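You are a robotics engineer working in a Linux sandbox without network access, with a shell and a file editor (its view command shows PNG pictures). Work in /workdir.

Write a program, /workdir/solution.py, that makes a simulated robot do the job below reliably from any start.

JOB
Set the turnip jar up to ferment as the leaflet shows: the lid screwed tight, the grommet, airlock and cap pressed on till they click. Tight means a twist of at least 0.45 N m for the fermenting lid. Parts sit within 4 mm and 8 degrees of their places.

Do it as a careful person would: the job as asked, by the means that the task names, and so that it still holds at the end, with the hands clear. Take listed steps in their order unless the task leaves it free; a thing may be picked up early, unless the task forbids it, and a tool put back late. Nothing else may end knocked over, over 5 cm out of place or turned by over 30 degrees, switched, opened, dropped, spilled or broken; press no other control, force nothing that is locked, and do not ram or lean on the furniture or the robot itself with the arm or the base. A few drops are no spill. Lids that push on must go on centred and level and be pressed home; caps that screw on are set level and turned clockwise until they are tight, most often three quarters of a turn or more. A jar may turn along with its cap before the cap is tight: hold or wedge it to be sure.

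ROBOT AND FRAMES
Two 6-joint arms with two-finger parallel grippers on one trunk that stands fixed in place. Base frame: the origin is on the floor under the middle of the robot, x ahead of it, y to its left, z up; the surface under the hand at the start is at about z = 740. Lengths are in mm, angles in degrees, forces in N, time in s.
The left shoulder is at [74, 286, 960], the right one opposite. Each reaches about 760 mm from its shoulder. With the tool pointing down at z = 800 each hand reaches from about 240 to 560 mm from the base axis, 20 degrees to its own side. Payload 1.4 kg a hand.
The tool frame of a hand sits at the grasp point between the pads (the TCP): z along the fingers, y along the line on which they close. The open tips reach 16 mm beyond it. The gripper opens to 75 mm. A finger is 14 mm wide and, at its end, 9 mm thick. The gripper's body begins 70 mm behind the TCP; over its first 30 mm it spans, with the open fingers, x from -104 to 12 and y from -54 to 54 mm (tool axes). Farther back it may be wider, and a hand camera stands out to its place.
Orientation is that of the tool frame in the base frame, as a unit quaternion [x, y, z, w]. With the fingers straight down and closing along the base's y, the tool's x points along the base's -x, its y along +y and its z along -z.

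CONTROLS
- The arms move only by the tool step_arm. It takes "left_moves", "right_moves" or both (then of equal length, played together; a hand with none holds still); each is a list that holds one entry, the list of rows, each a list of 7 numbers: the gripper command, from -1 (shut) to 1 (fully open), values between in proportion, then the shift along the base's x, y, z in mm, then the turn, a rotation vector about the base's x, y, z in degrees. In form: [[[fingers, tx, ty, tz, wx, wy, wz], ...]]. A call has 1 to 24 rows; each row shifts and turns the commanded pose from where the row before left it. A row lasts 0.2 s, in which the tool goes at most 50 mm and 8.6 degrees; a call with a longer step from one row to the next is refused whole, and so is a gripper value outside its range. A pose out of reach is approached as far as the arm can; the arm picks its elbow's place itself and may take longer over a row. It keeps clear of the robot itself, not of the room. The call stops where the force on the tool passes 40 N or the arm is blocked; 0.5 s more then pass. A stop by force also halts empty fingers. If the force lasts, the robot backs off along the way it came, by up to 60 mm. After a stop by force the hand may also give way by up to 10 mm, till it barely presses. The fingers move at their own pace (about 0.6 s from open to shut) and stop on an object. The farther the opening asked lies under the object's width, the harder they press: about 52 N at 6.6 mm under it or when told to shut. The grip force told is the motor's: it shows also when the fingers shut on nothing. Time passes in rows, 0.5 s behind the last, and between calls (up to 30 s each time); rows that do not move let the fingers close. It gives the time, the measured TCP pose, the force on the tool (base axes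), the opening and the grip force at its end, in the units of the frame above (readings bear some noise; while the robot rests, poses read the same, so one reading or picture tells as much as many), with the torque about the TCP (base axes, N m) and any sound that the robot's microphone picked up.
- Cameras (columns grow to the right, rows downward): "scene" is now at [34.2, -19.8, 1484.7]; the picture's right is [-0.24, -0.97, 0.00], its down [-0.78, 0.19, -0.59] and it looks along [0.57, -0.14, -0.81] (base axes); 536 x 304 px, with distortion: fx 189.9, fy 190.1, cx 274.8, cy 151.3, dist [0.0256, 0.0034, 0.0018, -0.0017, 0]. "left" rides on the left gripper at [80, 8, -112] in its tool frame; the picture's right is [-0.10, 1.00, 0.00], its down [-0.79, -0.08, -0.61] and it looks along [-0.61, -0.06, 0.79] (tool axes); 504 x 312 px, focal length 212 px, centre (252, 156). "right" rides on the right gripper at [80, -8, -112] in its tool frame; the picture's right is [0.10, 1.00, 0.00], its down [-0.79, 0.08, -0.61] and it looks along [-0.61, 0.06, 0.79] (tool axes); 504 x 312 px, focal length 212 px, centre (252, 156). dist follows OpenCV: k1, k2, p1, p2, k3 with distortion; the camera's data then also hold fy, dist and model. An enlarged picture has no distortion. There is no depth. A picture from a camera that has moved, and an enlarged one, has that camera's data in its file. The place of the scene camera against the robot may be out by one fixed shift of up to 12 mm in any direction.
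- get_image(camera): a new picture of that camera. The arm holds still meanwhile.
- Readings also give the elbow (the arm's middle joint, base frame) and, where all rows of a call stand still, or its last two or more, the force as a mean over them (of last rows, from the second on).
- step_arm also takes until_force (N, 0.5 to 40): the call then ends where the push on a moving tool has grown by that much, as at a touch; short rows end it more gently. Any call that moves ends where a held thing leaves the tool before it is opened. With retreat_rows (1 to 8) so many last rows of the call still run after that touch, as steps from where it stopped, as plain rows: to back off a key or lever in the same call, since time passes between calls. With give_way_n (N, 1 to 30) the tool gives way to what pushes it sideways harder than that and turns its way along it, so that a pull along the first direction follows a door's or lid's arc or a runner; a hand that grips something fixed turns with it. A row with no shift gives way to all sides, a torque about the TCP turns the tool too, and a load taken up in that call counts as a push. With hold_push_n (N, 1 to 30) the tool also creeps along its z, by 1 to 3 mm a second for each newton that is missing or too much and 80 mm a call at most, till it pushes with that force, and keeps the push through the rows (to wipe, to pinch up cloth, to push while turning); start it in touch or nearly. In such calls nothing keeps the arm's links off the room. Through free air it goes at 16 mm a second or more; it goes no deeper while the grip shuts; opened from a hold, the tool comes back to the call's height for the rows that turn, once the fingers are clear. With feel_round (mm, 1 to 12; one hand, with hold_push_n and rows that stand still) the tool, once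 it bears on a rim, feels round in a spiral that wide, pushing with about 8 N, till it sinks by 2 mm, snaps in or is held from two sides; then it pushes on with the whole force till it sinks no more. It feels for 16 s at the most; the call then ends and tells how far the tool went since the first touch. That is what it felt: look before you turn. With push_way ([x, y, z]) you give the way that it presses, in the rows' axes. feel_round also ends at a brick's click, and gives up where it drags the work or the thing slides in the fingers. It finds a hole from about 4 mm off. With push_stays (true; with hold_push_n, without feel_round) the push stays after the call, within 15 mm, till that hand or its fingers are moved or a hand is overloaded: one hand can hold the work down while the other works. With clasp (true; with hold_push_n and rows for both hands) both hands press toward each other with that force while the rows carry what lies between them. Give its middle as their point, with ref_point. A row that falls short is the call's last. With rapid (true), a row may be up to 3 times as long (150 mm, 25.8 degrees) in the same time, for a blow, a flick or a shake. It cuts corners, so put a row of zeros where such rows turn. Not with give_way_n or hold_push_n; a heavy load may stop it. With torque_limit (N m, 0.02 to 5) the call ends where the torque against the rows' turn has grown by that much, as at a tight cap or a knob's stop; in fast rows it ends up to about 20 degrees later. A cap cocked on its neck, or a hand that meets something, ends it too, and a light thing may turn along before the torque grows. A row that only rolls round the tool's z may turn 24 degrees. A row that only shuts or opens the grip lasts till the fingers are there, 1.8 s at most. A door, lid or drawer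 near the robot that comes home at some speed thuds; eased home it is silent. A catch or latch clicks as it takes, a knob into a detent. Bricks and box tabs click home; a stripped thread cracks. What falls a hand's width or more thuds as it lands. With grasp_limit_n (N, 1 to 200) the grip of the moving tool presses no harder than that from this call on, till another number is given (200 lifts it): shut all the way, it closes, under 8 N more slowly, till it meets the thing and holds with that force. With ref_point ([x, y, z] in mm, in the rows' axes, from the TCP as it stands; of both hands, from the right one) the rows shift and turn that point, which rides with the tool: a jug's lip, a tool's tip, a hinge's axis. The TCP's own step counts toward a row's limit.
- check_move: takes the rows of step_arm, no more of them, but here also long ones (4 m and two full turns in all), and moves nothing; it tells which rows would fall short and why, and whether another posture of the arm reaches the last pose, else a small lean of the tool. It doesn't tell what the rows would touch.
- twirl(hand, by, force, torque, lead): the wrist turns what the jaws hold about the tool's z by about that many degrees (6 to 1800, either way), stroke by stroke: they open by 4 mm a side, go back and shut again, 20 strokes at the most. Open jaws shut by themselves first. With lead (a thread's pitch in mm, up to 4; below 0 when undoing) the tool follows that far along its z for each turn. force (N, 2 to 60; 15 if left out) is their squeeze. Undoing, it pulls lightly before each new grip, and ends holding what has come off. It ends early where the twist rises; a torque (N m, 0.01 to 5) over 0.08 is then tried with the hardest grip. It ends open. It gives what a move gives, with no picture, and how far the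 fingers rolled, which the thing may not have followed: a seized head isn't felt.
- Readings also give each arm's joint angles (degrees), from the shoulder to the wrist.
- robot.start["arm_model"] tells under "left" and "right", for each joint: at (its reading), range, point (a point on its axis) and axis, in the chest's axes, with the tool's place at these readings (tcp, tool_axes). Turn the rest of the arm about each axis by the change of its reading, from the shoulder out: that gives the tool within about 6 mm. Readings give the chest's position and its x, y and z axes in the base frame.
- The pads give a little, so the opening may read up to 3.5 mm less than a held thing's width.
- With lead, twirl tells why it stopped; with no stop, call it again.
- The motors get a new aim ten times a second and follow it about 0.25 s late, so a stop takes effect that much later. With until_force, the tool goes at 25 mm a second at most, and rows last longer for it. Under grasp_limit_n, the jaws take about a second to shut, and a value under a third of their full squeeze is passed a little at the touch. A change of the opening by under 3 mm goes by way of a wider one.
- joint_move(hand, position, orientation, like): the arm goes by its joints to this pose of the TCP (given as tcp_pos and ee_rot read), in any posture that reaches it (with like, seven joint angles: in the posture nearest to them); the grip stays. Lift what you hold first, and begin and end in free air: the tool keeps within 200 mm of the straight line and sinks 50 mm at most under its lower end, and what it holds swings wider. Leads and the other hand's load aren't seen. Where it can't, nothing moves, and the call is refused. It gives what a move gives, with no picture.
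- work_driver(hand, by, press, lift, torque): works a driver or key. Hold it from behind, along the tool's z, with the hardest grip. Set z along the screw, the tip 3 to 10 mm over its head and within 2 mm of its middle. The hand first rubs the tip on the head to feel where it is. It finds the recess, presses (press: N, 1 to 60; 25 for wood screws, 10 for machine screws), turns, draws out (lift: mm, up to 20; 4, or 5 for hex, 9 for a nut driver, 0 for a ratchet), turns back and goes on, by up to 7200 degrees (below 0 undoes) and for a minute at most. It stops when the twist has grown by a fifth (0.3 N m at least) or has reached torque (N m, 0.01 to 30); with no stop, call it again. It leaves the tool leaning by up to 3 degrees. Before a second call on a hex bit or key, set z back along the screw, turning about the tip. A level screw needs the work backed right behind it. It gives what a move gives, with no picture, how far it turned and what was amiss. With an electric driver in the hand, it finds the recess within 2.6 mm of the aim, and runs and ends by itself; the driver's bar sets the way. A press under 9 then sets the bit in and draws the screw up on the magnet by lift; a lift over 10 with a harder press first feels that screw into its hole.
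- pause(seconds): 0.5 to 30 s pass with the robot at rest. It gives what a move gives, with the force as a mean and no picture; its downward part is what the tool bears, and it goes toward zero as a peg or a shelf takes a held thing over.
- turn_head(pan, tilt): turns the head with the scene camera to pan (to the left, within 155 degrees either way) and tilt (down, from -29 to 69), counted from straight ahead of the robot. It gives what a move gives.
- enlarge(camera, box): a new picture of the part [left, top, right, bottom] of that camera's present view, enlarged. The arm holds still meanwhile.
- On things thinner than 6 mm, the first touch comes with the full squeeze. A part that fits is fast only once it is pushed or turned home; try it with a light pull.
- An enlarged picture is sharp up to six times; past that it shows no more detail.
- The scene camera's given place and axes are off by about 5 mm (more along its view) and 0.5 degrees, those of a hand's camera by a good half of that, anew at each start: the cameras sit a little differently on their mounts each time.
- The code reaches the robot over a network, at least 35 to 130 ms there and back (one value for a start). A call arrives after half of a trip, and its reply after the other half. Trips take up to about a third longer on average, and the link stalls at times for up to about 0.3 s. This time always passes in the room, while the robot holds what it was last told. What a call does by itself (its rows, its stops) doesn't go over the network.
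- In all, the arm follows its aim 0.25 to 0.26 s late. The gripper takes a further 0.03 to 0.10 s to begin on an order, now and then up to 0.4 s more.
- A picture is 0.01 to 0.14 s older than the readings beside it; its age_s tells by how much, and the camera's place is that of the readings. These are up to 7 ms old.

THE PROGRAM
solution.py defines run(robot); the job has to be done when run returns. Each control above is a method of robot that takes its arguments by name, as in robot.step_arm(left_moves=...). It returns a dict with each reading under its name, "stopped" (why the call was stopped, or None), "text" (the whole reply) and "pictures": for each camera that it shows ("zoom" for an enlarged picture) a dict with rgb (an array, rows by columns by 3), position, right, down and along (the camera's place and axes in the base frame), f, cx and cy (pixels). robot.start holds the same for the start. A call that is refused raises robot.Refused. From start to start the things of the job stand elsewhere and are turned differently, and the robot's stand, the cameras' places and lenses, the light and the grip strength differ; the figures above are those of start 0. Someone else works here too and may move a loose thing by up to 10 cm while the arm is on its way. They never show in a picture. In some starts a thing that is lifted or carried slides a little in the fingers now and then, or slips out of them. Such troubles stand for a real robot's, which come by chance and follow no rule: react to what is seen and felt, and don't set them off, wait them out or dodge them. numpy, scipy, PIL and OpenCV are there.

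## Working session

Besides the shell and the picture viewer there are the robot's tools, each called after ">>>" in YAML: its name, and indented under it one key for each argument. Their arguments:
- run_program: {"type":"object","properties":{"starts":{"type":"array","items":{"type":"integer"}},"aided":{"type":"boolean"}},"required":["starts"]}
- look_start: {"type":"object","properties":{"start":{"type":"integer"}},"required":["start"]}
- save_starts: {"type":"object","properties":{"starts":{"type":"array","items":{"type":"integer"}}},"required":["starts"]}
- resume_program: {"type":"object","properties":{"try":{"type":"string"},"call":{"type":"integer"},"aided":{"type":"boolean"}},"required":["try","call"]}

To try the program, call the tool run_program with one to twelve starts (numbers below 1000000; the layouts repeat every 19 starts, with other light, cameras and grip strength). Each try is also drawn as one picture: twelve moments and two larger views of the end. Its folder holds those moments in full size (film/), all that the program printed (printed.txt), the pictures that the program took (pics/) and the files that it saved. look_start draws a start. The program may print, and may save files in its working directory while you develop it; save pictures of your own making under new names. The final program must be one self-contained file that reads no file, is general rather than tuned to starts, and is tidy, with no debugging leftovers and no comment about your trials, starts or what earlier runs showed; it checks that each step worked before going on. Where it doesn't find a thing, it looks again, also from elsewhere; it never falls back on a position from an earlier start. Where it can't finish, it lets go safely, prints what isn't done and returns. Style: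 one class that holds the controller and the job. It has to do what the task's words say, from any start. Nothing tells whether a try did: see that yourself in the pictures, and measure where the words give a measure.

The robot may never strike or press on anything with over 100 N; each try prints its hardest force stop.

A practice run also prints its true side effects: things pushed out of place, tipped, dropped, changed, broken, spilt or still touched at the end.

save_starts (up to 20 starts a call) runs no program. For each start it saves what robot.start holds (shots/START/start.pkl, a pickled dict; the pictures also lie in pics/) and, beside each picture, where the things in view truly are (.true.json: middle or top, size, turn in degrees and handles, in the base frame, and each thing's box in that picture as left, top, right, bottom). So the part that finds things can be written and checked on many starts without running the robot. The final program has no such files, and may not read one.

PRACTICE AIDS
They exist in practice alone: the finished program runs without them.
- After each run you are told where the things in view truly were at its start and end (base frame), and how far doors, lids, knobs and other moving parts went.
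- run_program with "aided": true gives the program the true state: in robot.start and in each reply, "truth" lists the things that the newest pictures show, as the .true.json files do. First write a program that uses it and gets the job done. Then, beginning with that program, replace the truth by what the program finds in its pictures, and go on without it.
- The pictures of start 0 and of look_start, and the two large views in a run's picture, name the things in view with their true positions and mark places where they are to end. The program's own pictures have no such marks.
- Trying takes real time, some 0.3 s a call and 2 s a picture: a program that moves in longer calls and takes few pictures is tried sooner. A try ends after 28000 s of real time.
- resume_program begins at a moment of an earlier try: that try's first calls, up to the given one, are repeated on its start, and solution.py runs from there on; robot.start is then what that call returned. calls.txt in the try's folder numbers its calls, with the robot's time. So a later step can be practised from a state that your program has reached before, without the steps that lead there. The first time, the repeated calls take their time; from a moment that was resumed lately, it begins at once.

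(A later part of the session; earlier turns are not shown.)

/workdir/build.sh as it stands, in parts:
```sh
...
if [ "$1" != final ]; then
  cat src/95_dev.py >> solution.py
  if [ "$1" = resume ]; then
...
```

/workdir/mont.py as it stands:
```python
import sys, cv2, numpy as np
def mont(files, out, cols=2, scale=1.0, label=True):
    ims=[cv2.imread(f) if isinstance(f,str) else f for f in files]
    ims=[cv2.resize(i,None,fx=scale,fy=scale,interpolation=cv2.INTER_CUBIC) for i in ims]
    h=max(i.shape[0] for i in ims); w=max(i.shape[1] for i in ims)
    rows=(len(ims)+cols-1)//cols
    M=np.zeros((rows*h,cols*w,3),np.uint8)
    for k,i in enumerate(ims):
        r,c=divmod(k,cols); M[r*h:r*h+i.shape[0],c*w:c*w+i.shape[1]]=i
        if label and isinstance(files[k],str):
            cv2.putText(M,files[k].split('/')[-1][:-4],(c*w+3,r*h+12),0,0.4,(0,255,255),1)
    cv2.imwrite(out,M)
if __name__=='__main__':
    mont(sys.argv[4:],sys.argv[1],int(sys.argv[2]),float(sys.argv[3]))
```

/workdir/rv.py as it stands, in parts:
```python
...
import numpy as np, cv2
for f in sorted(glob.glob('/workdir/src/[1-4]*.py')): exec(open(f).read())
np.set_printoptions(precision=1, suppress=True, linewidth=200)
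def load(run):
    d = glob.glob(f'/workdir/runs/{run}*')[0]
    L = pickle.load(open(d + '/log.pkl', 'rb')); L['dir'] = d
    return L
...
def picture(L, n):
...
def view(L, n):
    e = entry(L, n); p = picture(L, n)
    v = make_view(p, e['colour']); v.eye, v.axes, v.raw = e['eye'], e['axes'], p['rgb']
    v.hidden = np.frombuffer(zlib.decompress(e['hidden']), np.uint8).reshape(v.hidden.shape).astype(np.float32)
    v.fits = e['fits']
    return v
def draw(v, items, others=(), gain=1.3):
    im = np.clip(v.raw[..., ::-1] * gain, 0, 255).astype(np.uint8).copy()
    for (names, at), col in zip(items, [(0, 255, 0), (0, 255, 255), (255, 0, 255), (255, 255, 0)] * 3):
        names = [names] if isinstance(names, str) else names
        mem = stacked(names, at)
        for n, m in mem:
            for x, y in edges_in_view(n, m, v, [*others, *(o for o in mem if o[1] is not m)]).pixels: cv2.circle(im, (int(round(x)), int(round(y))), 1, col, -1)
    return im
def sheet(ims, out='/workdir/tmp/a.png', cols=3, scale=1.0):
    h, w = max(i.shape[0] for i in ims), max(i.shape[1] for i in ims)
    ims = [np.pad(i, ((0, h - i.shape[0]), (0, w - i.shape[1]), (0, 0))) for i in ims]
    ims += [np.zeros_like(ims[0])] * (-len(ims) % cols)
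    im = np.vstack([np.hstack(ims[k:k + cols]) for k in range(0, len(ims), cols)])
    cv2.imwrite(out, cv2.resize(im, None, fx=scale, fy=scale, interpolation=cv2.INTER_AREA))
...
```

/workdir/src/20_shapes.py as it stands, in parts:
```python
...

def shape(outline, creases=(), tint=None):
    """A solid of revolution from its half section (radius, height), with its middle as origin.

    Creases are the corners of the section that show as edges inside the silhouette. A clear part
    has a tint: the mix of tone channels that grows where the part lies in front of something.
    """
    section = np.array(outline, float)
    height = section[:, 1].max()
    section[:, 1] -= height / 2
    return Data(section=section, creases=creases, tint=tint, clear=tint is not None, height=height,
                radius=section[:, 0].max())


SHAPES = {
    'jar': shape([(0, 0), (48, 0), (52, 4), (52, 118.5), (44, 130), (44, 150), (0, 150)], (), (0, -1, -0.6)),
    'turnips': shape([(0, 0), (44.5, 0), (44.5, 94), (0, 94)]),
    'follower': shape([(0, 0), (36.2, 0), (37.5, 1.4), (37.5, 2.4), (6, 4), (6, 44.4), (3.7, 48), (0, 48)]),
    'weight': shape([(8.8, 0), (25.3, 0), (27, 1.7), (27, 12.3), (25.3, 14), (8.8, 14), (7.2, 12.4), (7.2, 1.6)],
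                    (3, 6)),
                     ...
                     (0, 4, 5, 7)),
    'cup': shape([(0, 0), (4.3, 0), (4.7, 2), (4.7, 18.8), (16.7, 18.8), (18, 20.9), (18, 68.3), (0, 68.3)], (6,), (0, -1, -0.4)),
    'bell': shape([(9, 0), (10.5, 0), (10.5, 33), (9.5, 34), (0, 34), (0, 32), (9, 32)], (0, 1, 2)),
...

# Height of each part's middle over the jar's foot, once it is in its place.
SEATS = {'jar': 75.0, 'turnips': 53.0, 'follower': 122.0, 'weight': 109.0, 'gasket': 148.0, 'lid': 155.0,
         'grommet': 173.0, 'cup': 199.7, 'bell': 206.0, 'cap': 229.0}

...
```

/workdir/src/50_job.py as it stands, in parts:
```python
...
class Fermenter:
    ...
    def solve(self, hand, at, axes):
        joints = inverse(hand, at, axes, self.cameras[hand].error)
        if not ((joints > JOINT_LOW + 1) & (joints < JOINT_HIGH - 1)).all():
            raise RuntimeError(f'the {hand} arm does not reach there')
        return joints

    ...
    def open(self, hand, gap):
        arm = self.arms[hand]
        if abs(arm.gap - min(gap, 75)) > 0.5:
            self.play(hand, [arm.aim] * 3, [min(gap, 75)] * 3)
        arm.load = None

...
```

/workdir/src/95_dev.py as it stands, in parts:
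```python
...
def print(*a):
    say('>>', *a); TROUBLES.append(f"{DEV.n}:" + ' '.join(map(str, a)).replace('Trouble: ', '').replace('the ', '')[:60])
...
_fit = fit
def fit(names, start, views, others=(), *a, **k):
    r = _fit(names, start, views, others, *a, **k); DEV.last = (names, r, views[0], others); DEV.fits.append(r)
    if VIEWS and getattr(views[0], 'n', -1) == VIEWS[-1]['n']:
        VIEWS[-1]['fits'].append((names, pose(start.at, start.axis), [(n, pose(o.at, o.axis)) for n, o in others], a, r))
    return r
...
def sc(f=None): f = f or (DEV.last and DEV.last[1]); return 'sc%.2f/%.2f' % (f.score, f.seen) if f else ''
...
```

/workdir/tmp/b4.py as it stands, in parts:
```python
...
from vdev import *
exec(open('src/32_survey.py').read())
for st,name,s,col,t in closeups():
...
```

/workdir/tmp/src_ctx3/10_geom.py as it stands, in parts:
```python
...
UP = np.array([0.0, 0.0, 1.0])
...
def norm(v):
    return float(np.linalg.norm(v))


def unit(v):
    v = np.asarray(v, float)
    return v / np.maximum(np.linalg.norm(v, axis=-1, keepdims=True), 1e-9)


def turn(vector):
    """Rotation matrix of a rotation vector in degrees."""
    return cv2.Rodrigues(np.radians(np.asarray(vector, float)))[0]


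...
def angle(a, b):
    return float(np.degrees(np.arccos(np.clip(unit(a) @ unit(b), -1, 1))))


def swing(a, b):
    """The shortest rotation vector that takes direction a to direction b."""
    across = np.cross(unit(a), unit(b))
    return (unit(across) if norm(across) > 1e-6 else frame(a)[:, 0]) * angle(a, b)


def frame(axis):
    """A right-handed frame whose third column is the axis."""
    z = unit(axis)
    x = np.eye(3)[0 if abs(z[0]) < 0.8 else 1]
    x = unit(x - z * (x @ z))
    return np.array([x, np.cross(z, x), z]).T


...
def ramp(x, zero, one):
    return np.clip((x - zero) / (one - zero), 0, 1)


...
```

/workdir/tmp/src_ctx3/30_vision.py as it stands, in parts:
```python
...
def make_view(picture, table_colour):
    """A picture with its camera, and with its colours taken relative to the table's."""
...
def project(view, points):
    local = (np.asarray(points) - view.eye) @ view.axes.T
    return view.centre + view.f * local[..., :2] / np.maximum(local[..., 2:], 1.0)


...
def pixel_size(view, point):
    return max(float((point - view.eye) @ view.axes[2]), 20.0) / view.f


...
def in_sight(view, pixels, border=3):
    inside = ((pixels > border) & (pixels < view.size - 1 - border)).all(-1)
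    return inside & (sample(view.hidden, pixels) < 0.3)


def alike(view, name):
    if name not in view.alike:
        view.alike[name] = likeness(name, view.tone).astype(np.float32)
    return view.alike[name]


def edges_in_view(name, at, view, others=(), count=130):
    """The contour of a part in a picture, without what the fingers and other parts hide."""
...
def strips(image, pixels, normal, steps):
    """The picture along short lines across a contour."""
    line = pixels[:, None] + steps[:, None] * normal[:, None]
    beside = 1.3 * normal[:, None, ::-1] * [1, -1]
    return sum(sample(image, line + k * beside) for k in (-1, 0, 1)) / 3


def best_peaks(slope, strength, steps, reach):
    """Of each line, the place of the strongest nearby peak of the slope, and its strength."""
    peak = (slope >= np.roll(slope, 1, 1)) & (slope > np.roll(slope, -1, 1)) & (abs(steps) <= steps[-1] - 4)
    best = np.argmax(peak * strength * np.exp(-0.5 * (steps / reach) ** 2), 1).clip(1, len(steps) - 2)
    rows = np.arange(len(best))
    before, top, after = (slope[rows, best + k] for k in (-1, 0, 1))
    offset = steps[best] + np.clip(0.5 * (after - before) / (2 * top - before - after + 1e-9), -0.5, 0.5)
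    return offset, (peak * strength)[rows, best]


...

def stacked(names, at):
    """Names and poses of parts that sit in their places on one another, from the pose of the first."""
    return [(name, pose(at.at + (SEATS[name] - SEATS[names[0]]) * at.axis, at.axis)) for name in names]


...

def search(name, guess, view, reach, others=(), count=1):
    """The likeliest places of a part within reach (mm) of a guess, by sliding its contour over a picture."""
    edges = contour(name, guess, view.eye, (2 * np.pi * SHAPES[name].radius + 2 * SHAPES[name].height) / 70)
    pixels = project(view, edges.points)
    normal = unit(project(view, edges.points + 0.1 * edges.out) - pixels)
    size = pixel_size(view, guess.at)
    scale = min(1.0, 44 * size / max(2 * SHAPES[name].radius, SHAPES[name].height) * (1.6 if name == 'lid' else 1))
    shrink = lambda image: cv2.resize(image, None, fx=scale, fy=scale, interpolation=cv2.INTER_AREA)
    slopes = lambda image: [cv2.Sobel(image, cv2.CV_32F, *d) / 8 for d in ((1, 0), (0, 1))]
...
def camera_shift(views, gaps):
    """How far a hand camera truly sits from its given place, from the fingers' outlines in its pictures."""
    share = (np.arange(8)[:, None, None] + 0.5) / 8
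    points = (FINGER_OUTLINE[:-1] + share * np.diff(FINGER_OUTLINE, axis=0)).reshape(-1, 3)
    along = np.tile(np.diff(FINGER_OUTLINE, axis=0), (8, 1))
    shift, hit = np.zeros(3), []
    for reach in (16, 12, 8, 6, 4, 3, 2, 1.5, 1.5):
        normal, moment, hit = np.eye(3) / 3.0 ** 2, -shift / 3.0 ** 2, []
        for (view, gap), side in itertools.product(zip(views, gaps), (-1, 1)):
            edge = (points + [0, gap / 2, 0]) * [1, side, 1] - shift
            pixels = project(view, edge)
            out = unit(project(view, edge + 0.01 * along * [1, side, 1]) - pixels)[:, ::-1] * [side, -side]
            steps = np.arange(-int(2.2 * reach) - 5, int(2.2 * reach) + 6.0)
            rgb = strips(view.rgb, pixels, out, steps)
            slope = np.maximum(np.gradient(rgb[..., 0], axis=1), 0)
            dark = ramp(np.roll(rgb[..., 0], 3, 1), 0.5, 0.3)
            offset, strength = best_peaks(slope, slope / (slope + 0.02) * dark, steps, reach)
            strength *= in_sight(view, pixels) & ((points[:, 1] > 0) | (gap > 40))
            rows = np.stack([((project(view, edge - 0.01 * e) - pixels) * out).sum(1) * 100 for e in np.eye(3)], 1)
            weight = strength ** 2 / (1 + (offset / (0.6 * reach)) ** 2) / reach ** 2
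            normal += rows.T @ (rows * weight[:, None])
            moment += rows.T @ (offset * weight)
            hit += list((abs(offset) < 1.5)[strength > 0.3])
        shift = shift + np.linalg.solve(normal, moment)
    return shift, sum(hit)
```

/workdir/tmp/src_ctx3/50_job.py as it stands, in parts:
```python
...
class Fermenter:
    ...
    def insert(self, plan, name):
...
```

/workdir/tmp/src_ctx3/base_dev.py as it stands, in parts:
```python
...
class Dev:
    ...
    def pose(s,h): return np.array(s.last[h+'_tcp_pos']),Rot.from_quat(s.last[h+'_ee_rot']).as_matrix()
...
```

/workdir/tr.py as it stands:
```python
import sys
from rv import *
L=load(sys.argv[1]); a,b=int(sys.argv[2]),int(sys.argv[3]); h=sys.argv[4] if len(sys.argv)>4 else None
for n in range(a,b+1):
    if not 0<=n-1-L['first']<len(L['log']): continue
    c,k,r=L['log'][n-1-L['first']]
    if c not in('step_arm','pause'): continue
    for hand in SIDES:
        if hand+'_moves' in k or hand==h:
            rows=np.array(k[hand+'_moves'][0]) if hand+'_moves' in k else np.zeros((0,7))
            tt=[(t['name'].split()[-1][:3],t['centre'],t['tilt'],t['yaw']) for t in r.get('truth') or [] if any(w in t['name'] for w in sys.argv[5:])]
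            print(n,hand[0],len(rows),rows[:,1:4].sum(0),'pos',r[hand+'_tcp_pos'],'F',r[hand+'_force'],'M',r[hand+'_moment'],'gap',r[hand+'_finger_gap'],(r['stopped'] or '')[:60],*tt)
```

```bash
cd /workdir && cat > tmp/v1.py <<'E'
import sys; sys.path.insert(0,'/workdir')
from rv import *
ims=[]
for run,ns in (('023_start2',[93,119]),('023_start4',[98,102,133,184]),('023_start9',[89,120,149])):
    L=load(run)
    for n in ns:
        v=view(L,n); names,start,others,a,r=v.fits[-1]
        im=draw(v,[(names,r)],others); cv2.putText(im,f'{run[-1]} {n} {r.score:.2f}',(4,16),0,.55,(255,255,255),2)
        ims.append(im)
        m=v.tone[v.tone.shape[0]//2-60:v.tone.shape[0]//2+60]
sheet(ims,cols=3,scale=0.92)
E
python tmp/v1.py
```

```text
(no output)
```

View /workdir/tmp/a.png

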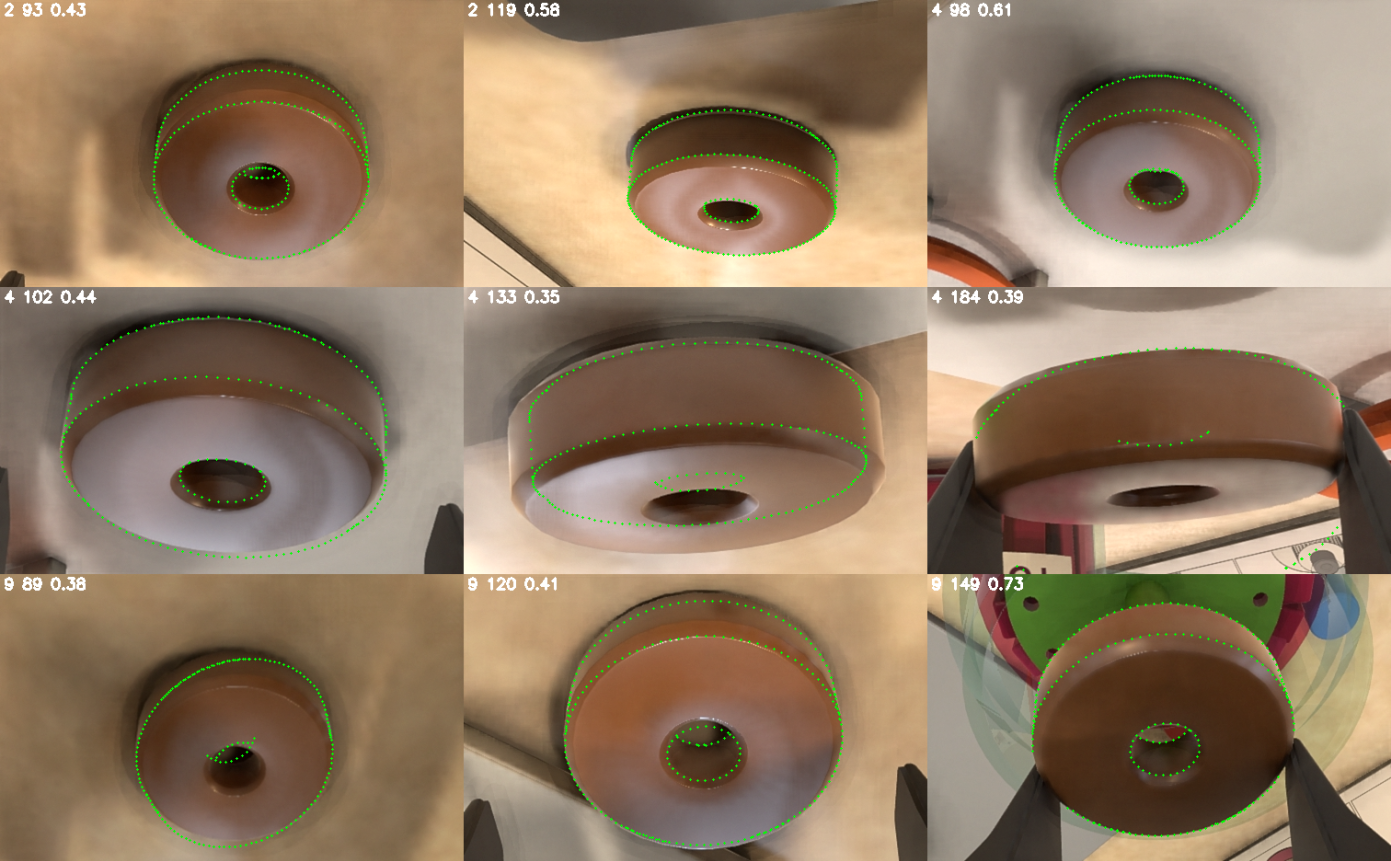

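```bash
cd /workdir && ls runs | tr '\n' ' '; echo; cat dat.py; cat calib_prof.py | head -60; cat vdev.py | head -40; python tr.py 023_start9 134 143 left weight | cut -c1-260
```

```text
001_start0 003_start6 004_start1 004_start6 005_start1 005_start6 006_start6 007_start6 008_start0 008_start14 008_start15 008_start17 008_start18 008_start2 008_start4 008_start5 008_start8 008_start9 009_start0 009_start25 009_start44 010_start6 011_start6 012_start6 013_start6 014_start6 015_start6 016_start6 017_start6 018_start6 019_start6 020_start6 021_start6 022_start6 023_start2 023_start4 023_start6 023_start9 
import pickle,json,glob,numpy as np
def truth(st):
    d={}
    for f in glob.glob(f'shots/{st%19}/pics/*.true.json'):
        for t in json.load(open(f))['things']: d[t['name']+str(t['centre'])]=t
    for f in glob.glob(f'runs/008_start{st%19}/shots.pkl'):
        for t in pickle.load(open(f,'rb'))[0]['all']: d[t['name']+str(t['centre'])]=t
    return list(d.values())
def short(t): return t['name'].split()[0] if 'board' in t['name'] else t['name'].split()[-1]
SET=(0,2,4,5,8,9,14,15,17,18)
def shots(st): return pickle.load(open(f'runs/008_start{st}/shots.pkl','rb'))
from vdev import *
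def calib(n,items,iters=7,fixr=None,verbose=True):
    B=SHAPES[n]; S0=B.section.copy(); K=len(S0)
    rs=sorted(set(S0[:,0])-{0.0,B.radius if fixr is None else fixr}); zs=sorted(set(S0[:,1]))[1:]
    NP=len(rs)+len(zs); x=np.zeros(NP)
    Mr=np.array([[S0[k,0]==r for r in rs]+[0]*len(zs) for k in range(K)],float); Mz=np.array([[0]*len(rs)+[S0[k,1]==z for z in zs] for k in range(K)],float)
    for it in range(iters):
        A=np.eye(NP)*3; b=-x*3; sc=[]
        for m in items:
            v=m[0]; f=m[1]=fit(n,m[1],[v],m[2] if len(m)>2 else (),slack=1.2); sc.append(f.score)
            e=edges_in_view(n,f,v,m[2] if len(m)>2 else (),count=200)
            if len(e.pixels)<30: continue
            size=pixel_size(v,f.at); reach=max((1.2 if it<3 else 0.5)/size,1.5); o,s=find_edges(n,v,e,reach)
            d=lambda sh:((project(v,e.points+0.01*sh)-e.pixels)*e.normal).sum(1)*100
            rel=e.points-f.at; rad=unit(rel-np.outer(rel@f.axis,f.axis))
            Jp=np.stack([d(np.tile(k,(len(o),1))) for k in np.eye(3)]+[d(np.cross(t,rel)) for t in frame(f.axis)[:,:2].T],1)
            c=np.where(e.corner>=0,e.corner,-1-e.corner)
            Jx=d(rad)[:,None]*Mr[c]+(d(np.tile(f.axis,(len(o),1)))*(e.corner>=0))[:,None]*Mz[c]
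            w=s**2/(1+(o/(0.6*reach))**2)
            Hp=np.linalg.inv(Jp.T@(Jp*w[:,None])+1e-3*np.eye(5)); C=Jx.T@(Jp*w[:,None])
            A+=Jx.T@(Jx*w[:,None])-C@Hp@C.T; b+=Jx.T@(o*w)-C@Hp@Jp.T@(o*w)
        x+=np.linalg.solve(A,b); B.section=S0+np.stack([Mr@x,Mz@x],1)
        if it==0: s0=np.mean(sc)
    print(n,round(s0,2),round(np.mean(sc),2),[tuple(map(float,p)) for p in np.round(B.section-[0,S0[:,1].min()],1)]); print('    sd',1/np.sqrt(np.diag(A))[:],rs,[float(z-S0[:,1].min()) for z in zs]) if verbose>1 else 0
if __name__=='__main__':
    R=pickle.load(open('tmp/R.pkl','rb'))
    for n in list(SHAPES)[1:]:
        items=[]
        for st,m,s,col,t,f in R:
            if m==n and f.score>0.4:
                v=make_view(s,col)
                if n not in('cap','bell'): finger_mask(v)
                items.append([v,f])
        calib(n,items)
import pickle,glob,time
for f in ('10_geom','20_shapes','30_vision'): exec(open(f'/workdir/src/{f}.py').read())
from dat import *
from mont import mont
np.set_printoptions(precision=2,suppress=True,linewidth=200)
def finger_mask(v):
    d=(v.tone[...,0]<-1.0).astype(np.uint8); n,l=cv2.connectedComponents(d)
    m=np.isin(l,[k for k in set(l[-1]) if k]).astype(np.uint8); v.hidden=cv2.dilate(m,np.ones((7,7))).astype(np.float32)
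def draw(p,v,L,sc=1):
    im=cv2.resize(p['rgb'][:,:,::-1].copy(),None,fx=sc,fy=sc,interpolation=cv2.INTER_CUBIC)
    for name,at in L:
        e=edges_in_view(name,at,v)
        for q,s in zip(e.pixels,e.silhouette): cv2.circle(im,tuple(np.int32(((q+.5)*sc-.5)*16)),12,(0,255,255) if s else (255,0,255),-1,cv2.LINE_AA,4)
    return im
def closeups():
    out=[]
    for st in SET:
        S=shots(st); col={s['cam']:table_colour_in(s['rgb']) for s in S[9:11]}
        for s in S:
            if 'thing' in s and not s['tag'].endswith('full'): out.append((st,short(s['thing']),s,col[s['cam']],s['thing']))
    T={short(t):t for t in truth(6)}
    for r in('003','007'):
        S=pickle.load(open(f'runs/{r}_start6/shots.pkl','rb'))
        col={'right':table_colour_in([s for s in S if s['tag']=='cap_full'][0]['rgb']),'left':table_colour_in([s for s in S if s['tag']=='follower_full'][0]['rgb'])}
        for s in S:
            if s['tag'] in SHAPES and s['cam']!='scene':
                t=T[s['tag']]
                if s['tag']=='weight': t=dict(t,centre=[309,343,747] if r=='003' else [507,360,755])
                out.append((6,s['tag'],s,col[s['cam']],t))
    return out

def toolview(s,col):
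    h=s['cam']; Rt=Rotation.from_quat(s['read'][h+'_ee_rot']).as_matrix(); p=np.array(s['read'][h+'_tcp_pos'])
    v=make_view(s,col); v.eye=(v.eye-p)@Rt; v.axes=v.axes@Rt; return v,p,Rt
_sh={}
def mount(st,h):
    if (st,h) not in _sh:
        S=shots(st) if st!=6 else pickle.load(open('runs/007_start6/shots.pkl','rb'))
        F=[s for s in S if s['tag'] in('fing1','fing-1') and s['cam']==h]; col=table_colour_in(F[0]['rgb'])
        _sh[st,h]=camera_shift([toolview(s,col)[0] for s in F],[s['read'][h+'_finger_gap'] for s in F])
135 l 3 [0. 0. 0.] pos [272.0, 333.2, 836.1] F [0.0, 0.0, 1.9] M [0.04, 0.04, 0.03] gap 71.8  ('wei', [268.0, 322.0, 747.0], 0, -108.0) ('wei', [297.0, 61.0, 747.0], 0, -176.0)
136 l 6 [ -1.8  -7.5 -44.3] pos [269.3, 326.2, 789.9] F [-0.4, 0.3, 2.1] M [0.02, 0.09, 0.07] gap 71.8  ('wei', [268.0, 322.0, 747.0], 0, -108.0) ('wei', [297.0, 61.0, 747.0], 0, -176.0)
137 l 13 [ 0.  0. -6.] pos [265.9, 324.4, 778.9] F [-0.8, -1.4, -0.1] M [0.01, 0.0, -0.01] gap 71.8  ('wei', [268.0, 322.0, 747.0], 0, -108.0) ('wei', [297.0, 61.0, 747.0], 0, -176.0)
139 l 15 [  0.9  -1.6 -18.5] pos [264.8, 324.2, 763.4] F [-1.1, -1.6, 5.5] M [0.23, -0.14, 0.07] gap 71.6  ('wei', [268.0, 322.0, 747.0], 0, -108.0) ('wei', [297.0, 61.0, 747.0], 0, -176.0)
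140 l 14 [ 2.1 -1.4 -8. ] pos [265.1, 324.0, 762.2] F [-6.4, -3.0, 21.3] M [0.66, -0.63, 0.05] gap 71.6  ('wei', [268.0, 322.0, 747.0], 0, -108.0) ('wei', [297.0, 61.0, 747.0], 0, -176.0)
141 l 6 [0. 0. 0.] pos [279.2, 326.9, 761.1] F [-3.0, -1.4, 12.0] M [0.24, -0.07, 0.06] gap 52.1  ('wei', [275.0, 331.0, 747.0], 0, -105.0) ('wei', [297.0, 61.0, 747.0], 0, -176.0)
142 l 10 [-0.2 -0.  45.1] pos [262.3, 321.0, 790.7] F [-0.1, -1.0, -2.5] M [0.03, -0.06, 0.06] gap 52.1  ('wei', [257.0, 324.0, 776.0], 4, -106.0) ('wei', [297.0, 61.0, 747.0], 0, -176.0)
```

```bash
cd /workdir && cp -r src tmp/src_ctx4 && cat > tmp/mk.py <<'E'
import sys; sys.path.insert(0,'/workdir')
from rv import *
import collections
D=[]
for run in sys.argv[1:]:
    L=load(run)
    for e in L['views']:
        if not e['fits'] or e['camera']=='scene': continue
        try: p=picture(L,e['n'])
        except Exception as x: print(run,e['n'],x); continue
        by=collections.OrderedDict()
        for f in e['fits']: by.setdefault(str(f[0]),[]).append(f)
        T=L['log'][e['n']-1-L['first']][2].get('truth') or []
        for k,fs in by.items():
            names=fs[0][0]
            if not isinstance(names,str) or names=='turnips': continue
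            best=max(fs,key=lambda f:f[4].evidence)
            held=np.ndim(fs[0][3][-1])==2 if fs[0][3] else False
            tt=[t for t in T if t['name'].endswith(names) or (names=='jar' and 'turnip' in t['name'])]
            t=min(tt,key=lambda t:norm(best[4].at-t['centre'])) if tt else None
            D.append(dict(run=run,n=e['n'],name=names,pic=p,colour=e['colour'],eye=e['eye'],axes=e['axes'],hidden=e['hidden'],first=fs[0],best=best,last=fs[-1],held=held,truth=t))
pickle.dump(D,open('/workdir/tmp/D.pkl','wb'))
print(collections.Counter((d['name'],d['held']) for d in D))
E
time python tmp/mk.py 020_start6 021_start6 022_start6 023_start2 023_start4 023_start6 023_start9; sed -n 40,60p vdev.py; python - <<'E'
import pickle,collections
R=pickle.load(open('/workdir/tmp/R.pkl','rb')) if 0 else None
E
ls -la tmp/*.pkl
```

```text
Counter({('lid', False): 47, ('weight', False): 43, ('jar', False): 40, ('follower', False): 35, ('weight', True): 23, ('cup', False): 22, ('grommet', False): 17, ('gasket', False): 15, ('bell', False): 12, ('cap', False): 10, ('follower', True): 10, ('grommet', True): 10, ('cap', True): 10, ('gasket', True): 4, ('lid', True): 4, ('cup', True): 4, ('bell', True): 4})
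        _sh[st,h]=camera_shift([toolview(s,col)[0] for s in F],[s['read'][h+'_finger_gap'] for s in F])
    return _sh[st,h]
def handview(st,s,col):
    h=s['cam']; v,p,Rt=toolview(s,col); v.eye=v.eye+mount(st,h)[0]; hide_hand(v,s['read'][h+'_finger_gap']); v.eye=p+Rt@v.eye; v.axes=v.axes@Rt.T; return v
-rw-r--r-- 1 agent agent 141346580 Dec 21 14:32 tmp/D.pkl
-rw-r--r-- 1 agent agent 125830204 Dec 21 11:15 tmp/J.pkl
-rw-r--r-- 1 agent agent  53849269 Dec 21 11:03 tmp/R.pkl
real	0m21.701s
user	0m3.259s
sys	0m14.747s
```

```bash
cd /workdir && python - <<'E'
import re
s=open('src/30_vision.py').read()
a=s.index('def best_peaks('); b=s.index('def stacked(')
s=s[:a]+'''def best_peaks(slope, strength, steps, reach, count):
    """Of each line, the places of the strongest nearby peaks of the slope, and their strengths."""
    peak = (slope >= np.roll(slope, 1, 1)) & (slope > np.roll(slope, -1, 1)) & (abs(steps) <= steps[-1] - 4)
    best = np.argsort(-(peak * strength * np.exp(-0.5 * (steps / reach) ** 2)), 1)[:, :count].clip(1, len(steps) - 2)
    before, top, after = (np.take_along_axis(slope, best + k, 1) for k in (-1, 0, 1))
    offset = steps[best] + np.clip(0.5 * (after - before) / (2 * top - before - after + 1e-9), -0.5, 0.5)
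    return offset, np.take_along_axis(peak * strength, best, 1)


def find_edges(name, view, edges, reach):
    """For each contour point, the offsets in pixels to the likeliest edges across it, and how clear they are.

    From near by, a glossy part mirrors the room so much that an edge counts even without the part's colour.
    """
    half = int(2.2 * reach) + 5
    steps = np.arange(-half, half + 1.0)
    across = lambda image: strips(image, edges.pixels, edges.normal, steps)
    if SHAPES[name].clear:
        slope = -np.gradient(across(view.tone) @ np.float32(SHAPES[name].tint), axis=1)
        slope = np.where(edges.silhouette[:, None], np.maximum(slope, 0), abs(slope))
        strength = slope / (slope + 0.008) * np.clip(0.07 / (slope + 1e-6), 0, 1) ** 2
    else:
        rgb, like = across(view.rgb), across(alike(view, name))
        change = np.gradient(rgb, axis=1)
        grey = change.mean(2)
        slope = np.sqrt(grey ** 2 + 3 * ((change - grey[..., None]) ** 2).sum(2))
        relative = slope / (rgb.mean(2) + 0.15)
        inner, outer = np.roll(like, 3, 1), np.roll(like, -3, 1)
        plain = 0.75 if name == 'lid' else 0.3
        rim = plain * inner + (1 - plain) * np.maximum(inner - outer, 0)
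        coloured = np.where(edges.silhouette[:, None], rim, np.maximum(inner, outer))
        gloss = SHAPES[name].gloss * ramp(pixel_size(view, edges.points[0]), 0.8, 0.5)
        strength = relative ** 1.5 / (relative ** 1.5 + 0.012 ** 1.5) * (gloss + (1 - gloss) * coloured)
    strength = strength * in_sight(view, edges.pixels[:, None] + steps[:, None] * edges.normal[:, None], 1)
    return best_peaks(slope, strength, steps, 2 * reach, 6)


'''+s[b:]
a=s.index('def fit('); b=s.index('def search(')
s=s[:a]+'''def edge_lines(names, at, view, others, tilts, reach):
    """The contour points of a stack of parts: how each moves with its pose, and the edges that lie across each."""
    members, found, total = stacked(names, at), [], 0
    for name, member in members:
        edges = edges_in_view(name, member, view, [*others, *(m for m in members if m[1] is not member)])
        total += edges.total
        if len(edges.pixels) >= 8:
            shifts = [np.tile(e, (len(edges.pixels), 1)) for e in np.eye(3)]
            shifts += [np.cross(t, edges.points - at.at) for t in tilts]
            rows = [((project(view, edges.points + 0.01 * s) - edges.pixels) * edges.normal).sum(1) for s in shifts]
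            found.append((100 * np.stack(rows, 1), *find_edges(name, view, edges, reach)))
    if not found:
        return None
    rows, offsets, strengths = (np.vstack(each) for each in zip(*found))
    return Data(rows=rows, offsets=offsets, strengths=strengths, seen=len(rows) / total)


SCATTER = np.random.default_rng(0).normal(size=(48, 5)) * np.linspace(0, 0.8, 48)[:, None]


def best_step(lines, prior, off, reach, sharp):
    """The change of pose that brings the most contour points onto edges, sought from many starts at once."""
    rows = lines.rows
    scatter = SCATTER if reach > 2 * sharp else SCATTER[:1]
    steps = scatter @ np.linalg.cholesky(np.linalg.inv(prior + rows.T @ rows / len(rows) / reach ** 2)).T
    for width in (*np.geomspace(max(0.4 * reach, sharp), sharp, 6), sharp):
        miss = lines.offsets - (steps @ rows.T)[..., None]
        near = lines.strengths * np.exp(-0.5 * (miss / width) ** 2)
        nearest = near.argmax(2)[..., None]
        miss, near = (np.take_along_axis(each, nearest, 2)[..., 0] for each in (miss, near))
        weight = near ** 1.5 / max(width, 1.5) ** 2
        normal = prior + (rows.T * weight[:, None]) @ rows
        steps = steps + np.linalg.solve(normal, ((weight * miss) @ rows - (steps + off) @ prior)[..., None])[..., 0]
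    k = np.argmax(near.sum(1) - ((steps + off) @ prior * (steps + off)).sum(1))
    strength = np.take_along_axis(lines.strengths, nearest[k], 1)[:, 0]
    return steps[k], np.linalg.inv(normal[k]), near[k] / np.maximum(strength, 0.45)


def fit(names, start, view, others=(), slack=4.0, lean=12.0, play=30.0):
    """Move the model of a part, or of a stack of parts, till its edges lie on those in a picture.

    The start may be off by slack (mm) in the picture. The axis is held to the start's within about
    lean degrees, and the middle within play (mm; one number, one for each axis, or a covariance).
    """
    names = [names] if isinstance(names, str) else names
    at, size = pose(start.at, start.axis), pixel_size(view, start.at)
    prior = np.eye(5) / np.radians(lean) ** 2
    prior[:3, :3] = np.linalg.inv(play if np.ndim(play) == 2 else np.eye(3) * np.square(play))
    tilts, sharp = frame(start.axis)[:, :2].T, max(1.0, 0.25 / size)
    for share in (1, 0.5, 0.2, 0):
        reach = np.clip(share * slack / size, 1.3 * sharp, 36)
        lines = edge_lines(names, at, view, others, tilts, reach)
        if lines is None:
            return Data(at=at.at, axis=at.axis, score=0.0, seen=0.0, evidence=-1.0, spread=np.linalg.inv(prior))
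        off = np.append(at.at - start.at, tilts @ np.radians(swing(start.axis, at.axis)))
        step, spread, marks = best_step(lines, prior, off, reach, max(sharp, 0.08 * reach))
        at = pose(at.at + step[:3], turn(np.degrees(step[3:] @ tilts)) @ at.axis)
    return Data(at=at.at, axis=at.axis, score=float(marks.mean()), seen=lines.seen,
                evidence=float((marks - 0.45).sum()) / 130, spread=spread)


'''+s[b:]
s=s.replace("offset, strength = best_peaks(slope, slope / (slope + 0.02) * dark, steps, reach)",
 "offset, strength = np.array(best_peaks(slope, slope / (slope + 0.02) * dark, steps, reach, 1))[..., 0]")
open('src/30_vision.py','w').write(s)
for f in ('32_survey','50_job','52_job'):
    s=open(f'src/{f}.py').read()
    s=s.replace('[view]','view').replace('[top]','top')
    open(f'src/{f}.py','w').write(s)
s=open('src/20_shapes.py').read()
s=s.replace("def shape(outline, creases=(), tint=None):","def shape(outline, creases=(), gloss=0.4, tint=None):")
s=s.replace("creases=creases, tint=tint,","creases=creases, gloss=gloss, tint=tint,")
s=s.replace("(), (0, -1, -0.6))","tint=(0, -1, -0.6))").replace("(6,), (0, -1, -0.4))","(6,), tint=(0, -1, -0.4))")
open('src/20_shapes.py','w').write(s)
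s=open('src/95_dev.py').read()
s=s.replace("def fit(names, start, views,","def fit(names, start, view,").replace("_fit(names, start, views,","_fit(names, start, view,").replace("views[0]","view")
open('src/95_dev.py','w').write(s)
E
grep -n "\[view\]\|\[top\]" src/*.py
cat > vt.py <<'E'
"""Test set of hand camera views: items() yields dicts with view, name, start, args."""
from rv import *
import time
def mkview(d):
    v=make_view(d['pic'],d['colour']); v.eye,v.axes,v.raw=d['eye'],d['axes'],d['pic']['rgb']
    v.hidden=np.frombuffer(zlib.decompress(d['hidden']),np.uint8).reshape(v.hidden.shape).astype(np.float32); return v
def items(names=None,path='/workdir/tmp/D.pkl'):
    return [d for d in pickle.load(open(path,'rb')) if not names or d['name'] in names]
def tag(im,t): cv2.putText(im,t,(4,18),0,.6,(0,0,0),4); cv2.putText(im,t,(4,18),0,.6,(255,255,255),2); return im
def label(d): return d['run'][1:3]+'s'+d['run'].split('start')[1]+':'+str(d['n'])
E
cat > tmp/v2.py <<'E'
import sys; sys.path.insert(0,'/workdir')
from vt import *
ims=[];S=[];t0=time.process_time()
for d in items(sys.argv[1].split(',')):
    v=mkview(d); names,start,others,a,r=d['first']
    f=fit(names,start,v,others,*a); g=fit(names,f,v,others,1.5,10.,10.)
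    S.append((d['best'][4].score,g.score))
    ims.append((g.score,tag(draw(v,[(names,g)],others),f"{label(d)} {d['best'][4].score:.2f}>{g.score:.2f} T{angle(g.axis,UP):.0f}/{d['truth'] and d['truth']['tilt']}")))
S=np.array(S); print(len(S),(100*S.mean(0)),np.sort(100*S[:,1]).round()[:30],time.process_time()-t0)
ims.sort(key=lambda x:x[0]); k=int(sys.argv[2]) if len(sys.argv)>2 else 0
sheet([i for _,i in ims[k:k+12]],cols=3,scale=0.92)
E
python tmp/v2.py weight
```

```text
66 [60.2 78.6] [49. 54. 55. 66. 66. 67. 70. 72. 72. 72. 73. 74. 74. 74. 75. 75. 75. 75. 76. 76. 76. 77. 78. 78. 79. 80. 80. 80. 80. 80.] 7.871133806
```

View /workdir/tmp/a.png

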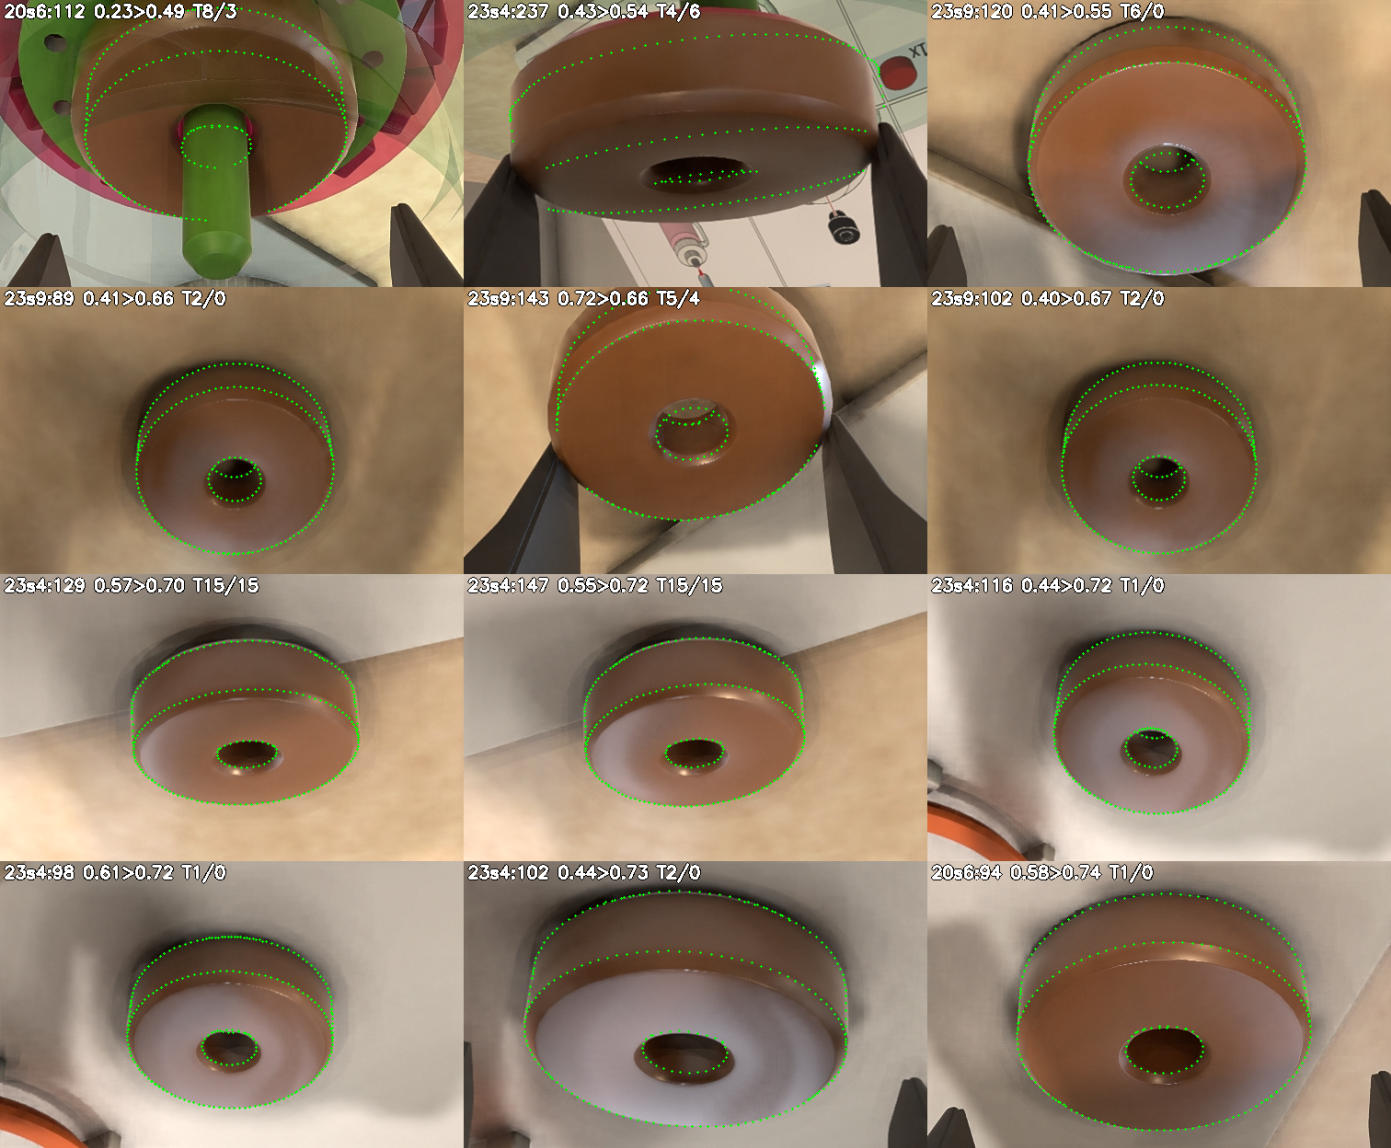

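```bash
cd /workdir && cat > calib_prof.py <<'E'
from vt import *
def calib(n,L,iters=5):
    B=SHAPES[n]; S0=B.section.copy(); K=len(S0); keep=B.creases
    rs=sorted(set(S0[:,0])-{0.0,B.radius}); zs=sorted(set(S0[:,1]))[1:]
    NP=len(rs)+len(zs); x=np.zeros(NP)
    Mr=np.array([[S0[k,0]==r for r in rs]+[0]*len(zs) for k in range(K)],float); Mz=np.array([[0]*len(rs)+[S0[k,1]==z for z in zs] for k in range(K)],float)
    for it in range(iters):
        A=np.eye(NP)*3; b=-x*3; sc=[]; stat={}
        for m in L:
            v=m[0]; B.creases=keep; f=m[1]=fit(n,m[1],v,m[2],slack=1.2); sc.append(f.score)
            if f.score<0.55: continue
            if not B.clear: B.creases=tuple(range(K))
            e=edges_in_view(n,f,v,m[2],count=200)
            if len(e.pixels)<30: continue
            size=pixel_size(v,f.at); reach=max((0.7 if it<2 else 0.35)/size,1.5); O,S=find_edges(n,v,e,reach)
            near=S*np.exp(-0.5*(O/reach)**2); k=near.argmax(1); o=O[np.arange(len(k)),k]; s=near.max(1)
            d=lambda sh:((project(v,e.points+0.01*sh)-e.pixels)*e.normal).sum(1)*100
            rel=e.points-f.at; rad=unit(rel-np.outer(rel@f.axis,f.axis))
            Jp=np.stack([d(np.tile(k,(len(o),1))) for k in np.eye(3)]+[d(np.cross(t,rel)) for t in frame(f.axis)[:,:2].T],1)
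            c=np.where(e.corner>=0,e.corner,-1-e.corner)
            Jx=d(rad)[:,None]*Mr[c]+(d(np.tile(f.axis,(len(o),1)))*(e.corner>=0))[:,None]*Mz[c]
            w=s**2
            for cc,ss,sil in zip(e.corner,s,e.silhouette): stat.setdefault((int(cc),bool(sil)),[]).append(ss)
            Hp=np.linalg.inv(Jp.T@(Jp*w[:,None])+1e-3*np.eye(5)); C=Jx.T@(Jp*w[:,None])
            A+=Jx.T@(Jx*w[:,None])-C@Hp@C.T; b+=Jx.T@(o*w)-C@Hp@Jp.T@(o*w)
        x+=np.linalg.solve(A,b); B.section=S0+np.stack([Mr@x,Mz@x],1)
        if it==0: s0=np.mean(sc)
    B.creases=keep
    print(n,len(L),round(s0,2),round(np.mean(sc),2),[tuple(map(float,p)) for p in np.round(B.section-[0,S0[:,1].min()],1)])
    print('    ',' '.join(f"{c}{'s' if s else 'c'}:{np.mean(v):.2f}({len(v)//len(L)})" for (c,s),v in sorted(stat.items()) if len(v)>len(L)))
if __name__=='__main__':
    for n in sys.argv[1].split(','):
        L=[]
        for d in items([n]):
            v=mkview(d); names,start,others,a,r=d['best']
            if pixel_size(v,r.at)>0.45: continue
            f=fit(n,r,v,others,3.0,8.,8.)
            if f.score>0.55 and f.seen>0.4: L.append([v,f,others])
        calib(n,L[:40])
E
(python calib_prof.py weight,follower,gasket,cap > tmp/o1 &  python calib_prof.py lid,grommet,bell,cup > tmp/o2; wait); cat tmp/o1 tmp/o2
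```

```text
weight 40 0.76 0.85 [(8.5, 0.0), (25.2, 0.0), (27.0, 1.4), (27.0, 11.3), (25.2, 13.5), (8.5, 13.5), (7.0, 12.1), (7.0, 1.2)]
     -3s:0.55(17) 0c:0.35(6) 1c:0.31(11) 1s:0.69(14) 2c:0.40(10) 2s:0.56(73) 3c:0.79(60) 3s:0.83(41) 4c:0.70(83) 4s:0.72(50) 5c:0.79(45) 6c:0.90(27) 6s:0.70(3) 7c:0.34(4) 7s:0.71(3)
follower 40 0.93 0.92 [(0.0, 0.0), (36.1, 0.0), (37.5, 1.7), (37.5, 1.7), (5.9, 3.0), (5.9, 44.6), (3.9, 47.5), (0.0, 47.5)]
     -6s:0.95(1) -5c:0.82(28) -5s:0.94(5) 1s:0.88(6) 2c:0.75(1) 2s:0.94(116) 3c:0.75(1) 3s:0.94(116) 4c:0.86(10) 5c:0.77(6) 5s:0.94(3) 6c:0.70(5) 6s:0.73(3)
gasket 14 0.88 0.93 [(35.2, 0.0), (38.2, 0.0), (38.4, 6.9), (45.0, 6.9), (45.0, 9.6), (35.2, 9.6)]
     -4s:0.95(3) 0s:0.92(67) 1s:0.89(12) 3c:0.59(9) 3s:0.96(63) 4c:0.77(65) 4s:0.98(96) 5c:0.95(75) 5s:0.96(49)
cap 19 0.93 0.94 [(19.0, 0.0), (21.0, 0.0), (21.0, 12.8), (20.1, 13.9), (0.0, 13.9), (0.0, 12.0), (19.0, 12.0)]
     -2s:0.77(16) 1s:0.67(40) 2c:0.88(33) 2s:0.97(83) 3c:0.65(107) 3s:0.84(16)
lid 39 0.82 0.84 [(47.3, 0.0), (50.0, 0.0), (50.0, 19.8), (26.0, 19.8), (26.0, 35.8), (9.1, 35.8), (9.1, 17.0), (47.3, 17.0)]
     -4c:0.62(13) -2s:0.63(21) 0c:0.74(6) 1c:0.67(2) 1s:0.74(57) 2c:0.91(53) 2s:0.82(74) 3c:0.64(36) 4c:0.76(53) 4s:0.83(21) 5c:0.69(21)
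grommet 23 0.88 0.91 [(5.1, 0.0), (6.4, 0.0), (8.3, 2.4), (8.3, 10.5), (13.0, 10.5), (13.0, 21.3), (6.4, 21.3), (5.3, 20.2)]
     -5s:0.85(22) -3c:0.83(4) -3s:0.79(6) 0c:0.64(17) 0s:0.97(2) 1c:0.59(12) 1s:0.85(23) 2c:0.60(23) 2s:0.81(16) 3c:0.80(16) 4c:0.85(31) 4s:0.83(34) 5c:0.82(30) 5s:0.91(58) 6c:0.76(39) 7c:0.87(22)
bell 16 0.87 0.91 [(9.6, 0.0), (10.5, 0.0), (10.5, 33.2), (9.6, 34.1), (0.0, 34.1), (0.0, 34.2), (9.6, 34.2)]
     -2s:0.78(91) 0c:0.81(21) 0s:0.89(7) 1c:0.88(5) 1s:0.75(55) 2c:0.62(28) 2s:0.85(21) 3c:0.44(38) 3s:0.85(27) 6c:0.44(39) 6s:0.85(26)
cup 18 0.82 0.82 [(0.0, 0.0), (4.4, 0.0), (4.8, 1.5), (4.8, 19.0), (16.9, 19.0), (18.0, 20.6), (18.0, 68.0), (0.0, 68.0)]
     -6s:0.71(63) -3s:0.69(3) 1s:0.57(7) 2s:0.66(2) 4c:0.47(6) 4s:0.71(15) 5s:0.69(29) 6c:0.30(35) 6s:0.78(42)
```

```bash
cd /workdir && python - <<'E'
s=open('src/20_shapes.py').read()
a=s.index("    'follower': shape"); b=s.index("}\n\n# Height")
s=s[:a]+'''    'follower': shape([(0, 0), (36.2, 0), (37.5, 1.4), (37.5, 2.2), (6, 3.4), (6, 44.8), (3.9, 47.8), (0, 47.8)]),
    'weight': shape([(8.5, 0), (25.2, 0), (27, 1.7), (27, 11.6), (25.2, 13.8), (8.5, 13.8), (7, 12.4), (7, 1.4)],
                    (3, 4, 5, 6)),
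    'gasket': shape([(35.2, 0), (38.2, 0), (38.4, 7), (45, 7), (45, 9.7), (35.2, 9.7)], (4, 5)),
    'lid': shape([(47.3, 0), (50, 0), (50, 19.8), (26, 19.8), (26, 35.8), (9, 35.8), (9, 17), (47.3, 17)],
                 (0, 1, 2, 3, 4, 5)),
    'grommet': shape([(5.1, 0), (6.4, 0), (8.3, 2.4), (8.3, 10.5), (13, 10.5), (13, 21.3), (6.4, 21.3), (5.3, 20.2)],
                     (0, 4, 5, 6, 7)),
    'cup': shape([(0, 0), (4.4, 0), (4.8, 1.5), (4.8, 19), (16.9, 19), (18, 20.6), (18, 68), (0, 68)], (6,),
                 tint=(0, -1, -0.4)),
    'bell': shape([(9.5, 0), (10.5, 0), (10.5, 33.1), (9.6, 34), (0, 34), (0, 32), (9.5, 32)], (0, 1, 2)),
    'cap': shape([(19, 0), (21, 0), (21, 12.9), (20.1, 14), (0, 14), (0, 12), (19, 12)], (0, 1, 2)),
'''+s[b:]
s=s.replace("'bell': 206.0","'bell': 212.0")
open('src/20_shapes.py','w').write(s)
E
python tmp/v2.py weight; cp tmp/a.png tmp/b.png;  python tmp/v2.py cap,bell,grommet,gasket,follower
```

```text
66 [60.2 80.5] [45. 49. 56. 70. 71. 72. 75. 75. 75. 75. 76. 76. 77. 77. 78. 78. 78. 78. 78. 78. 79. 79. 79. 79. 79. 80. 80. 80. 80. 80.] 9.918833747999999
127 [82.1 88.7] [20. 23. 42. 46. 52. 59. 59. 64. 66. 75. 80. 83. 84. 84. 84. 85. 85. 85. 86. 86. 86. 86. 87. 87. 87. 87. 87. 88. 88. 88.] 16.31721203
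```

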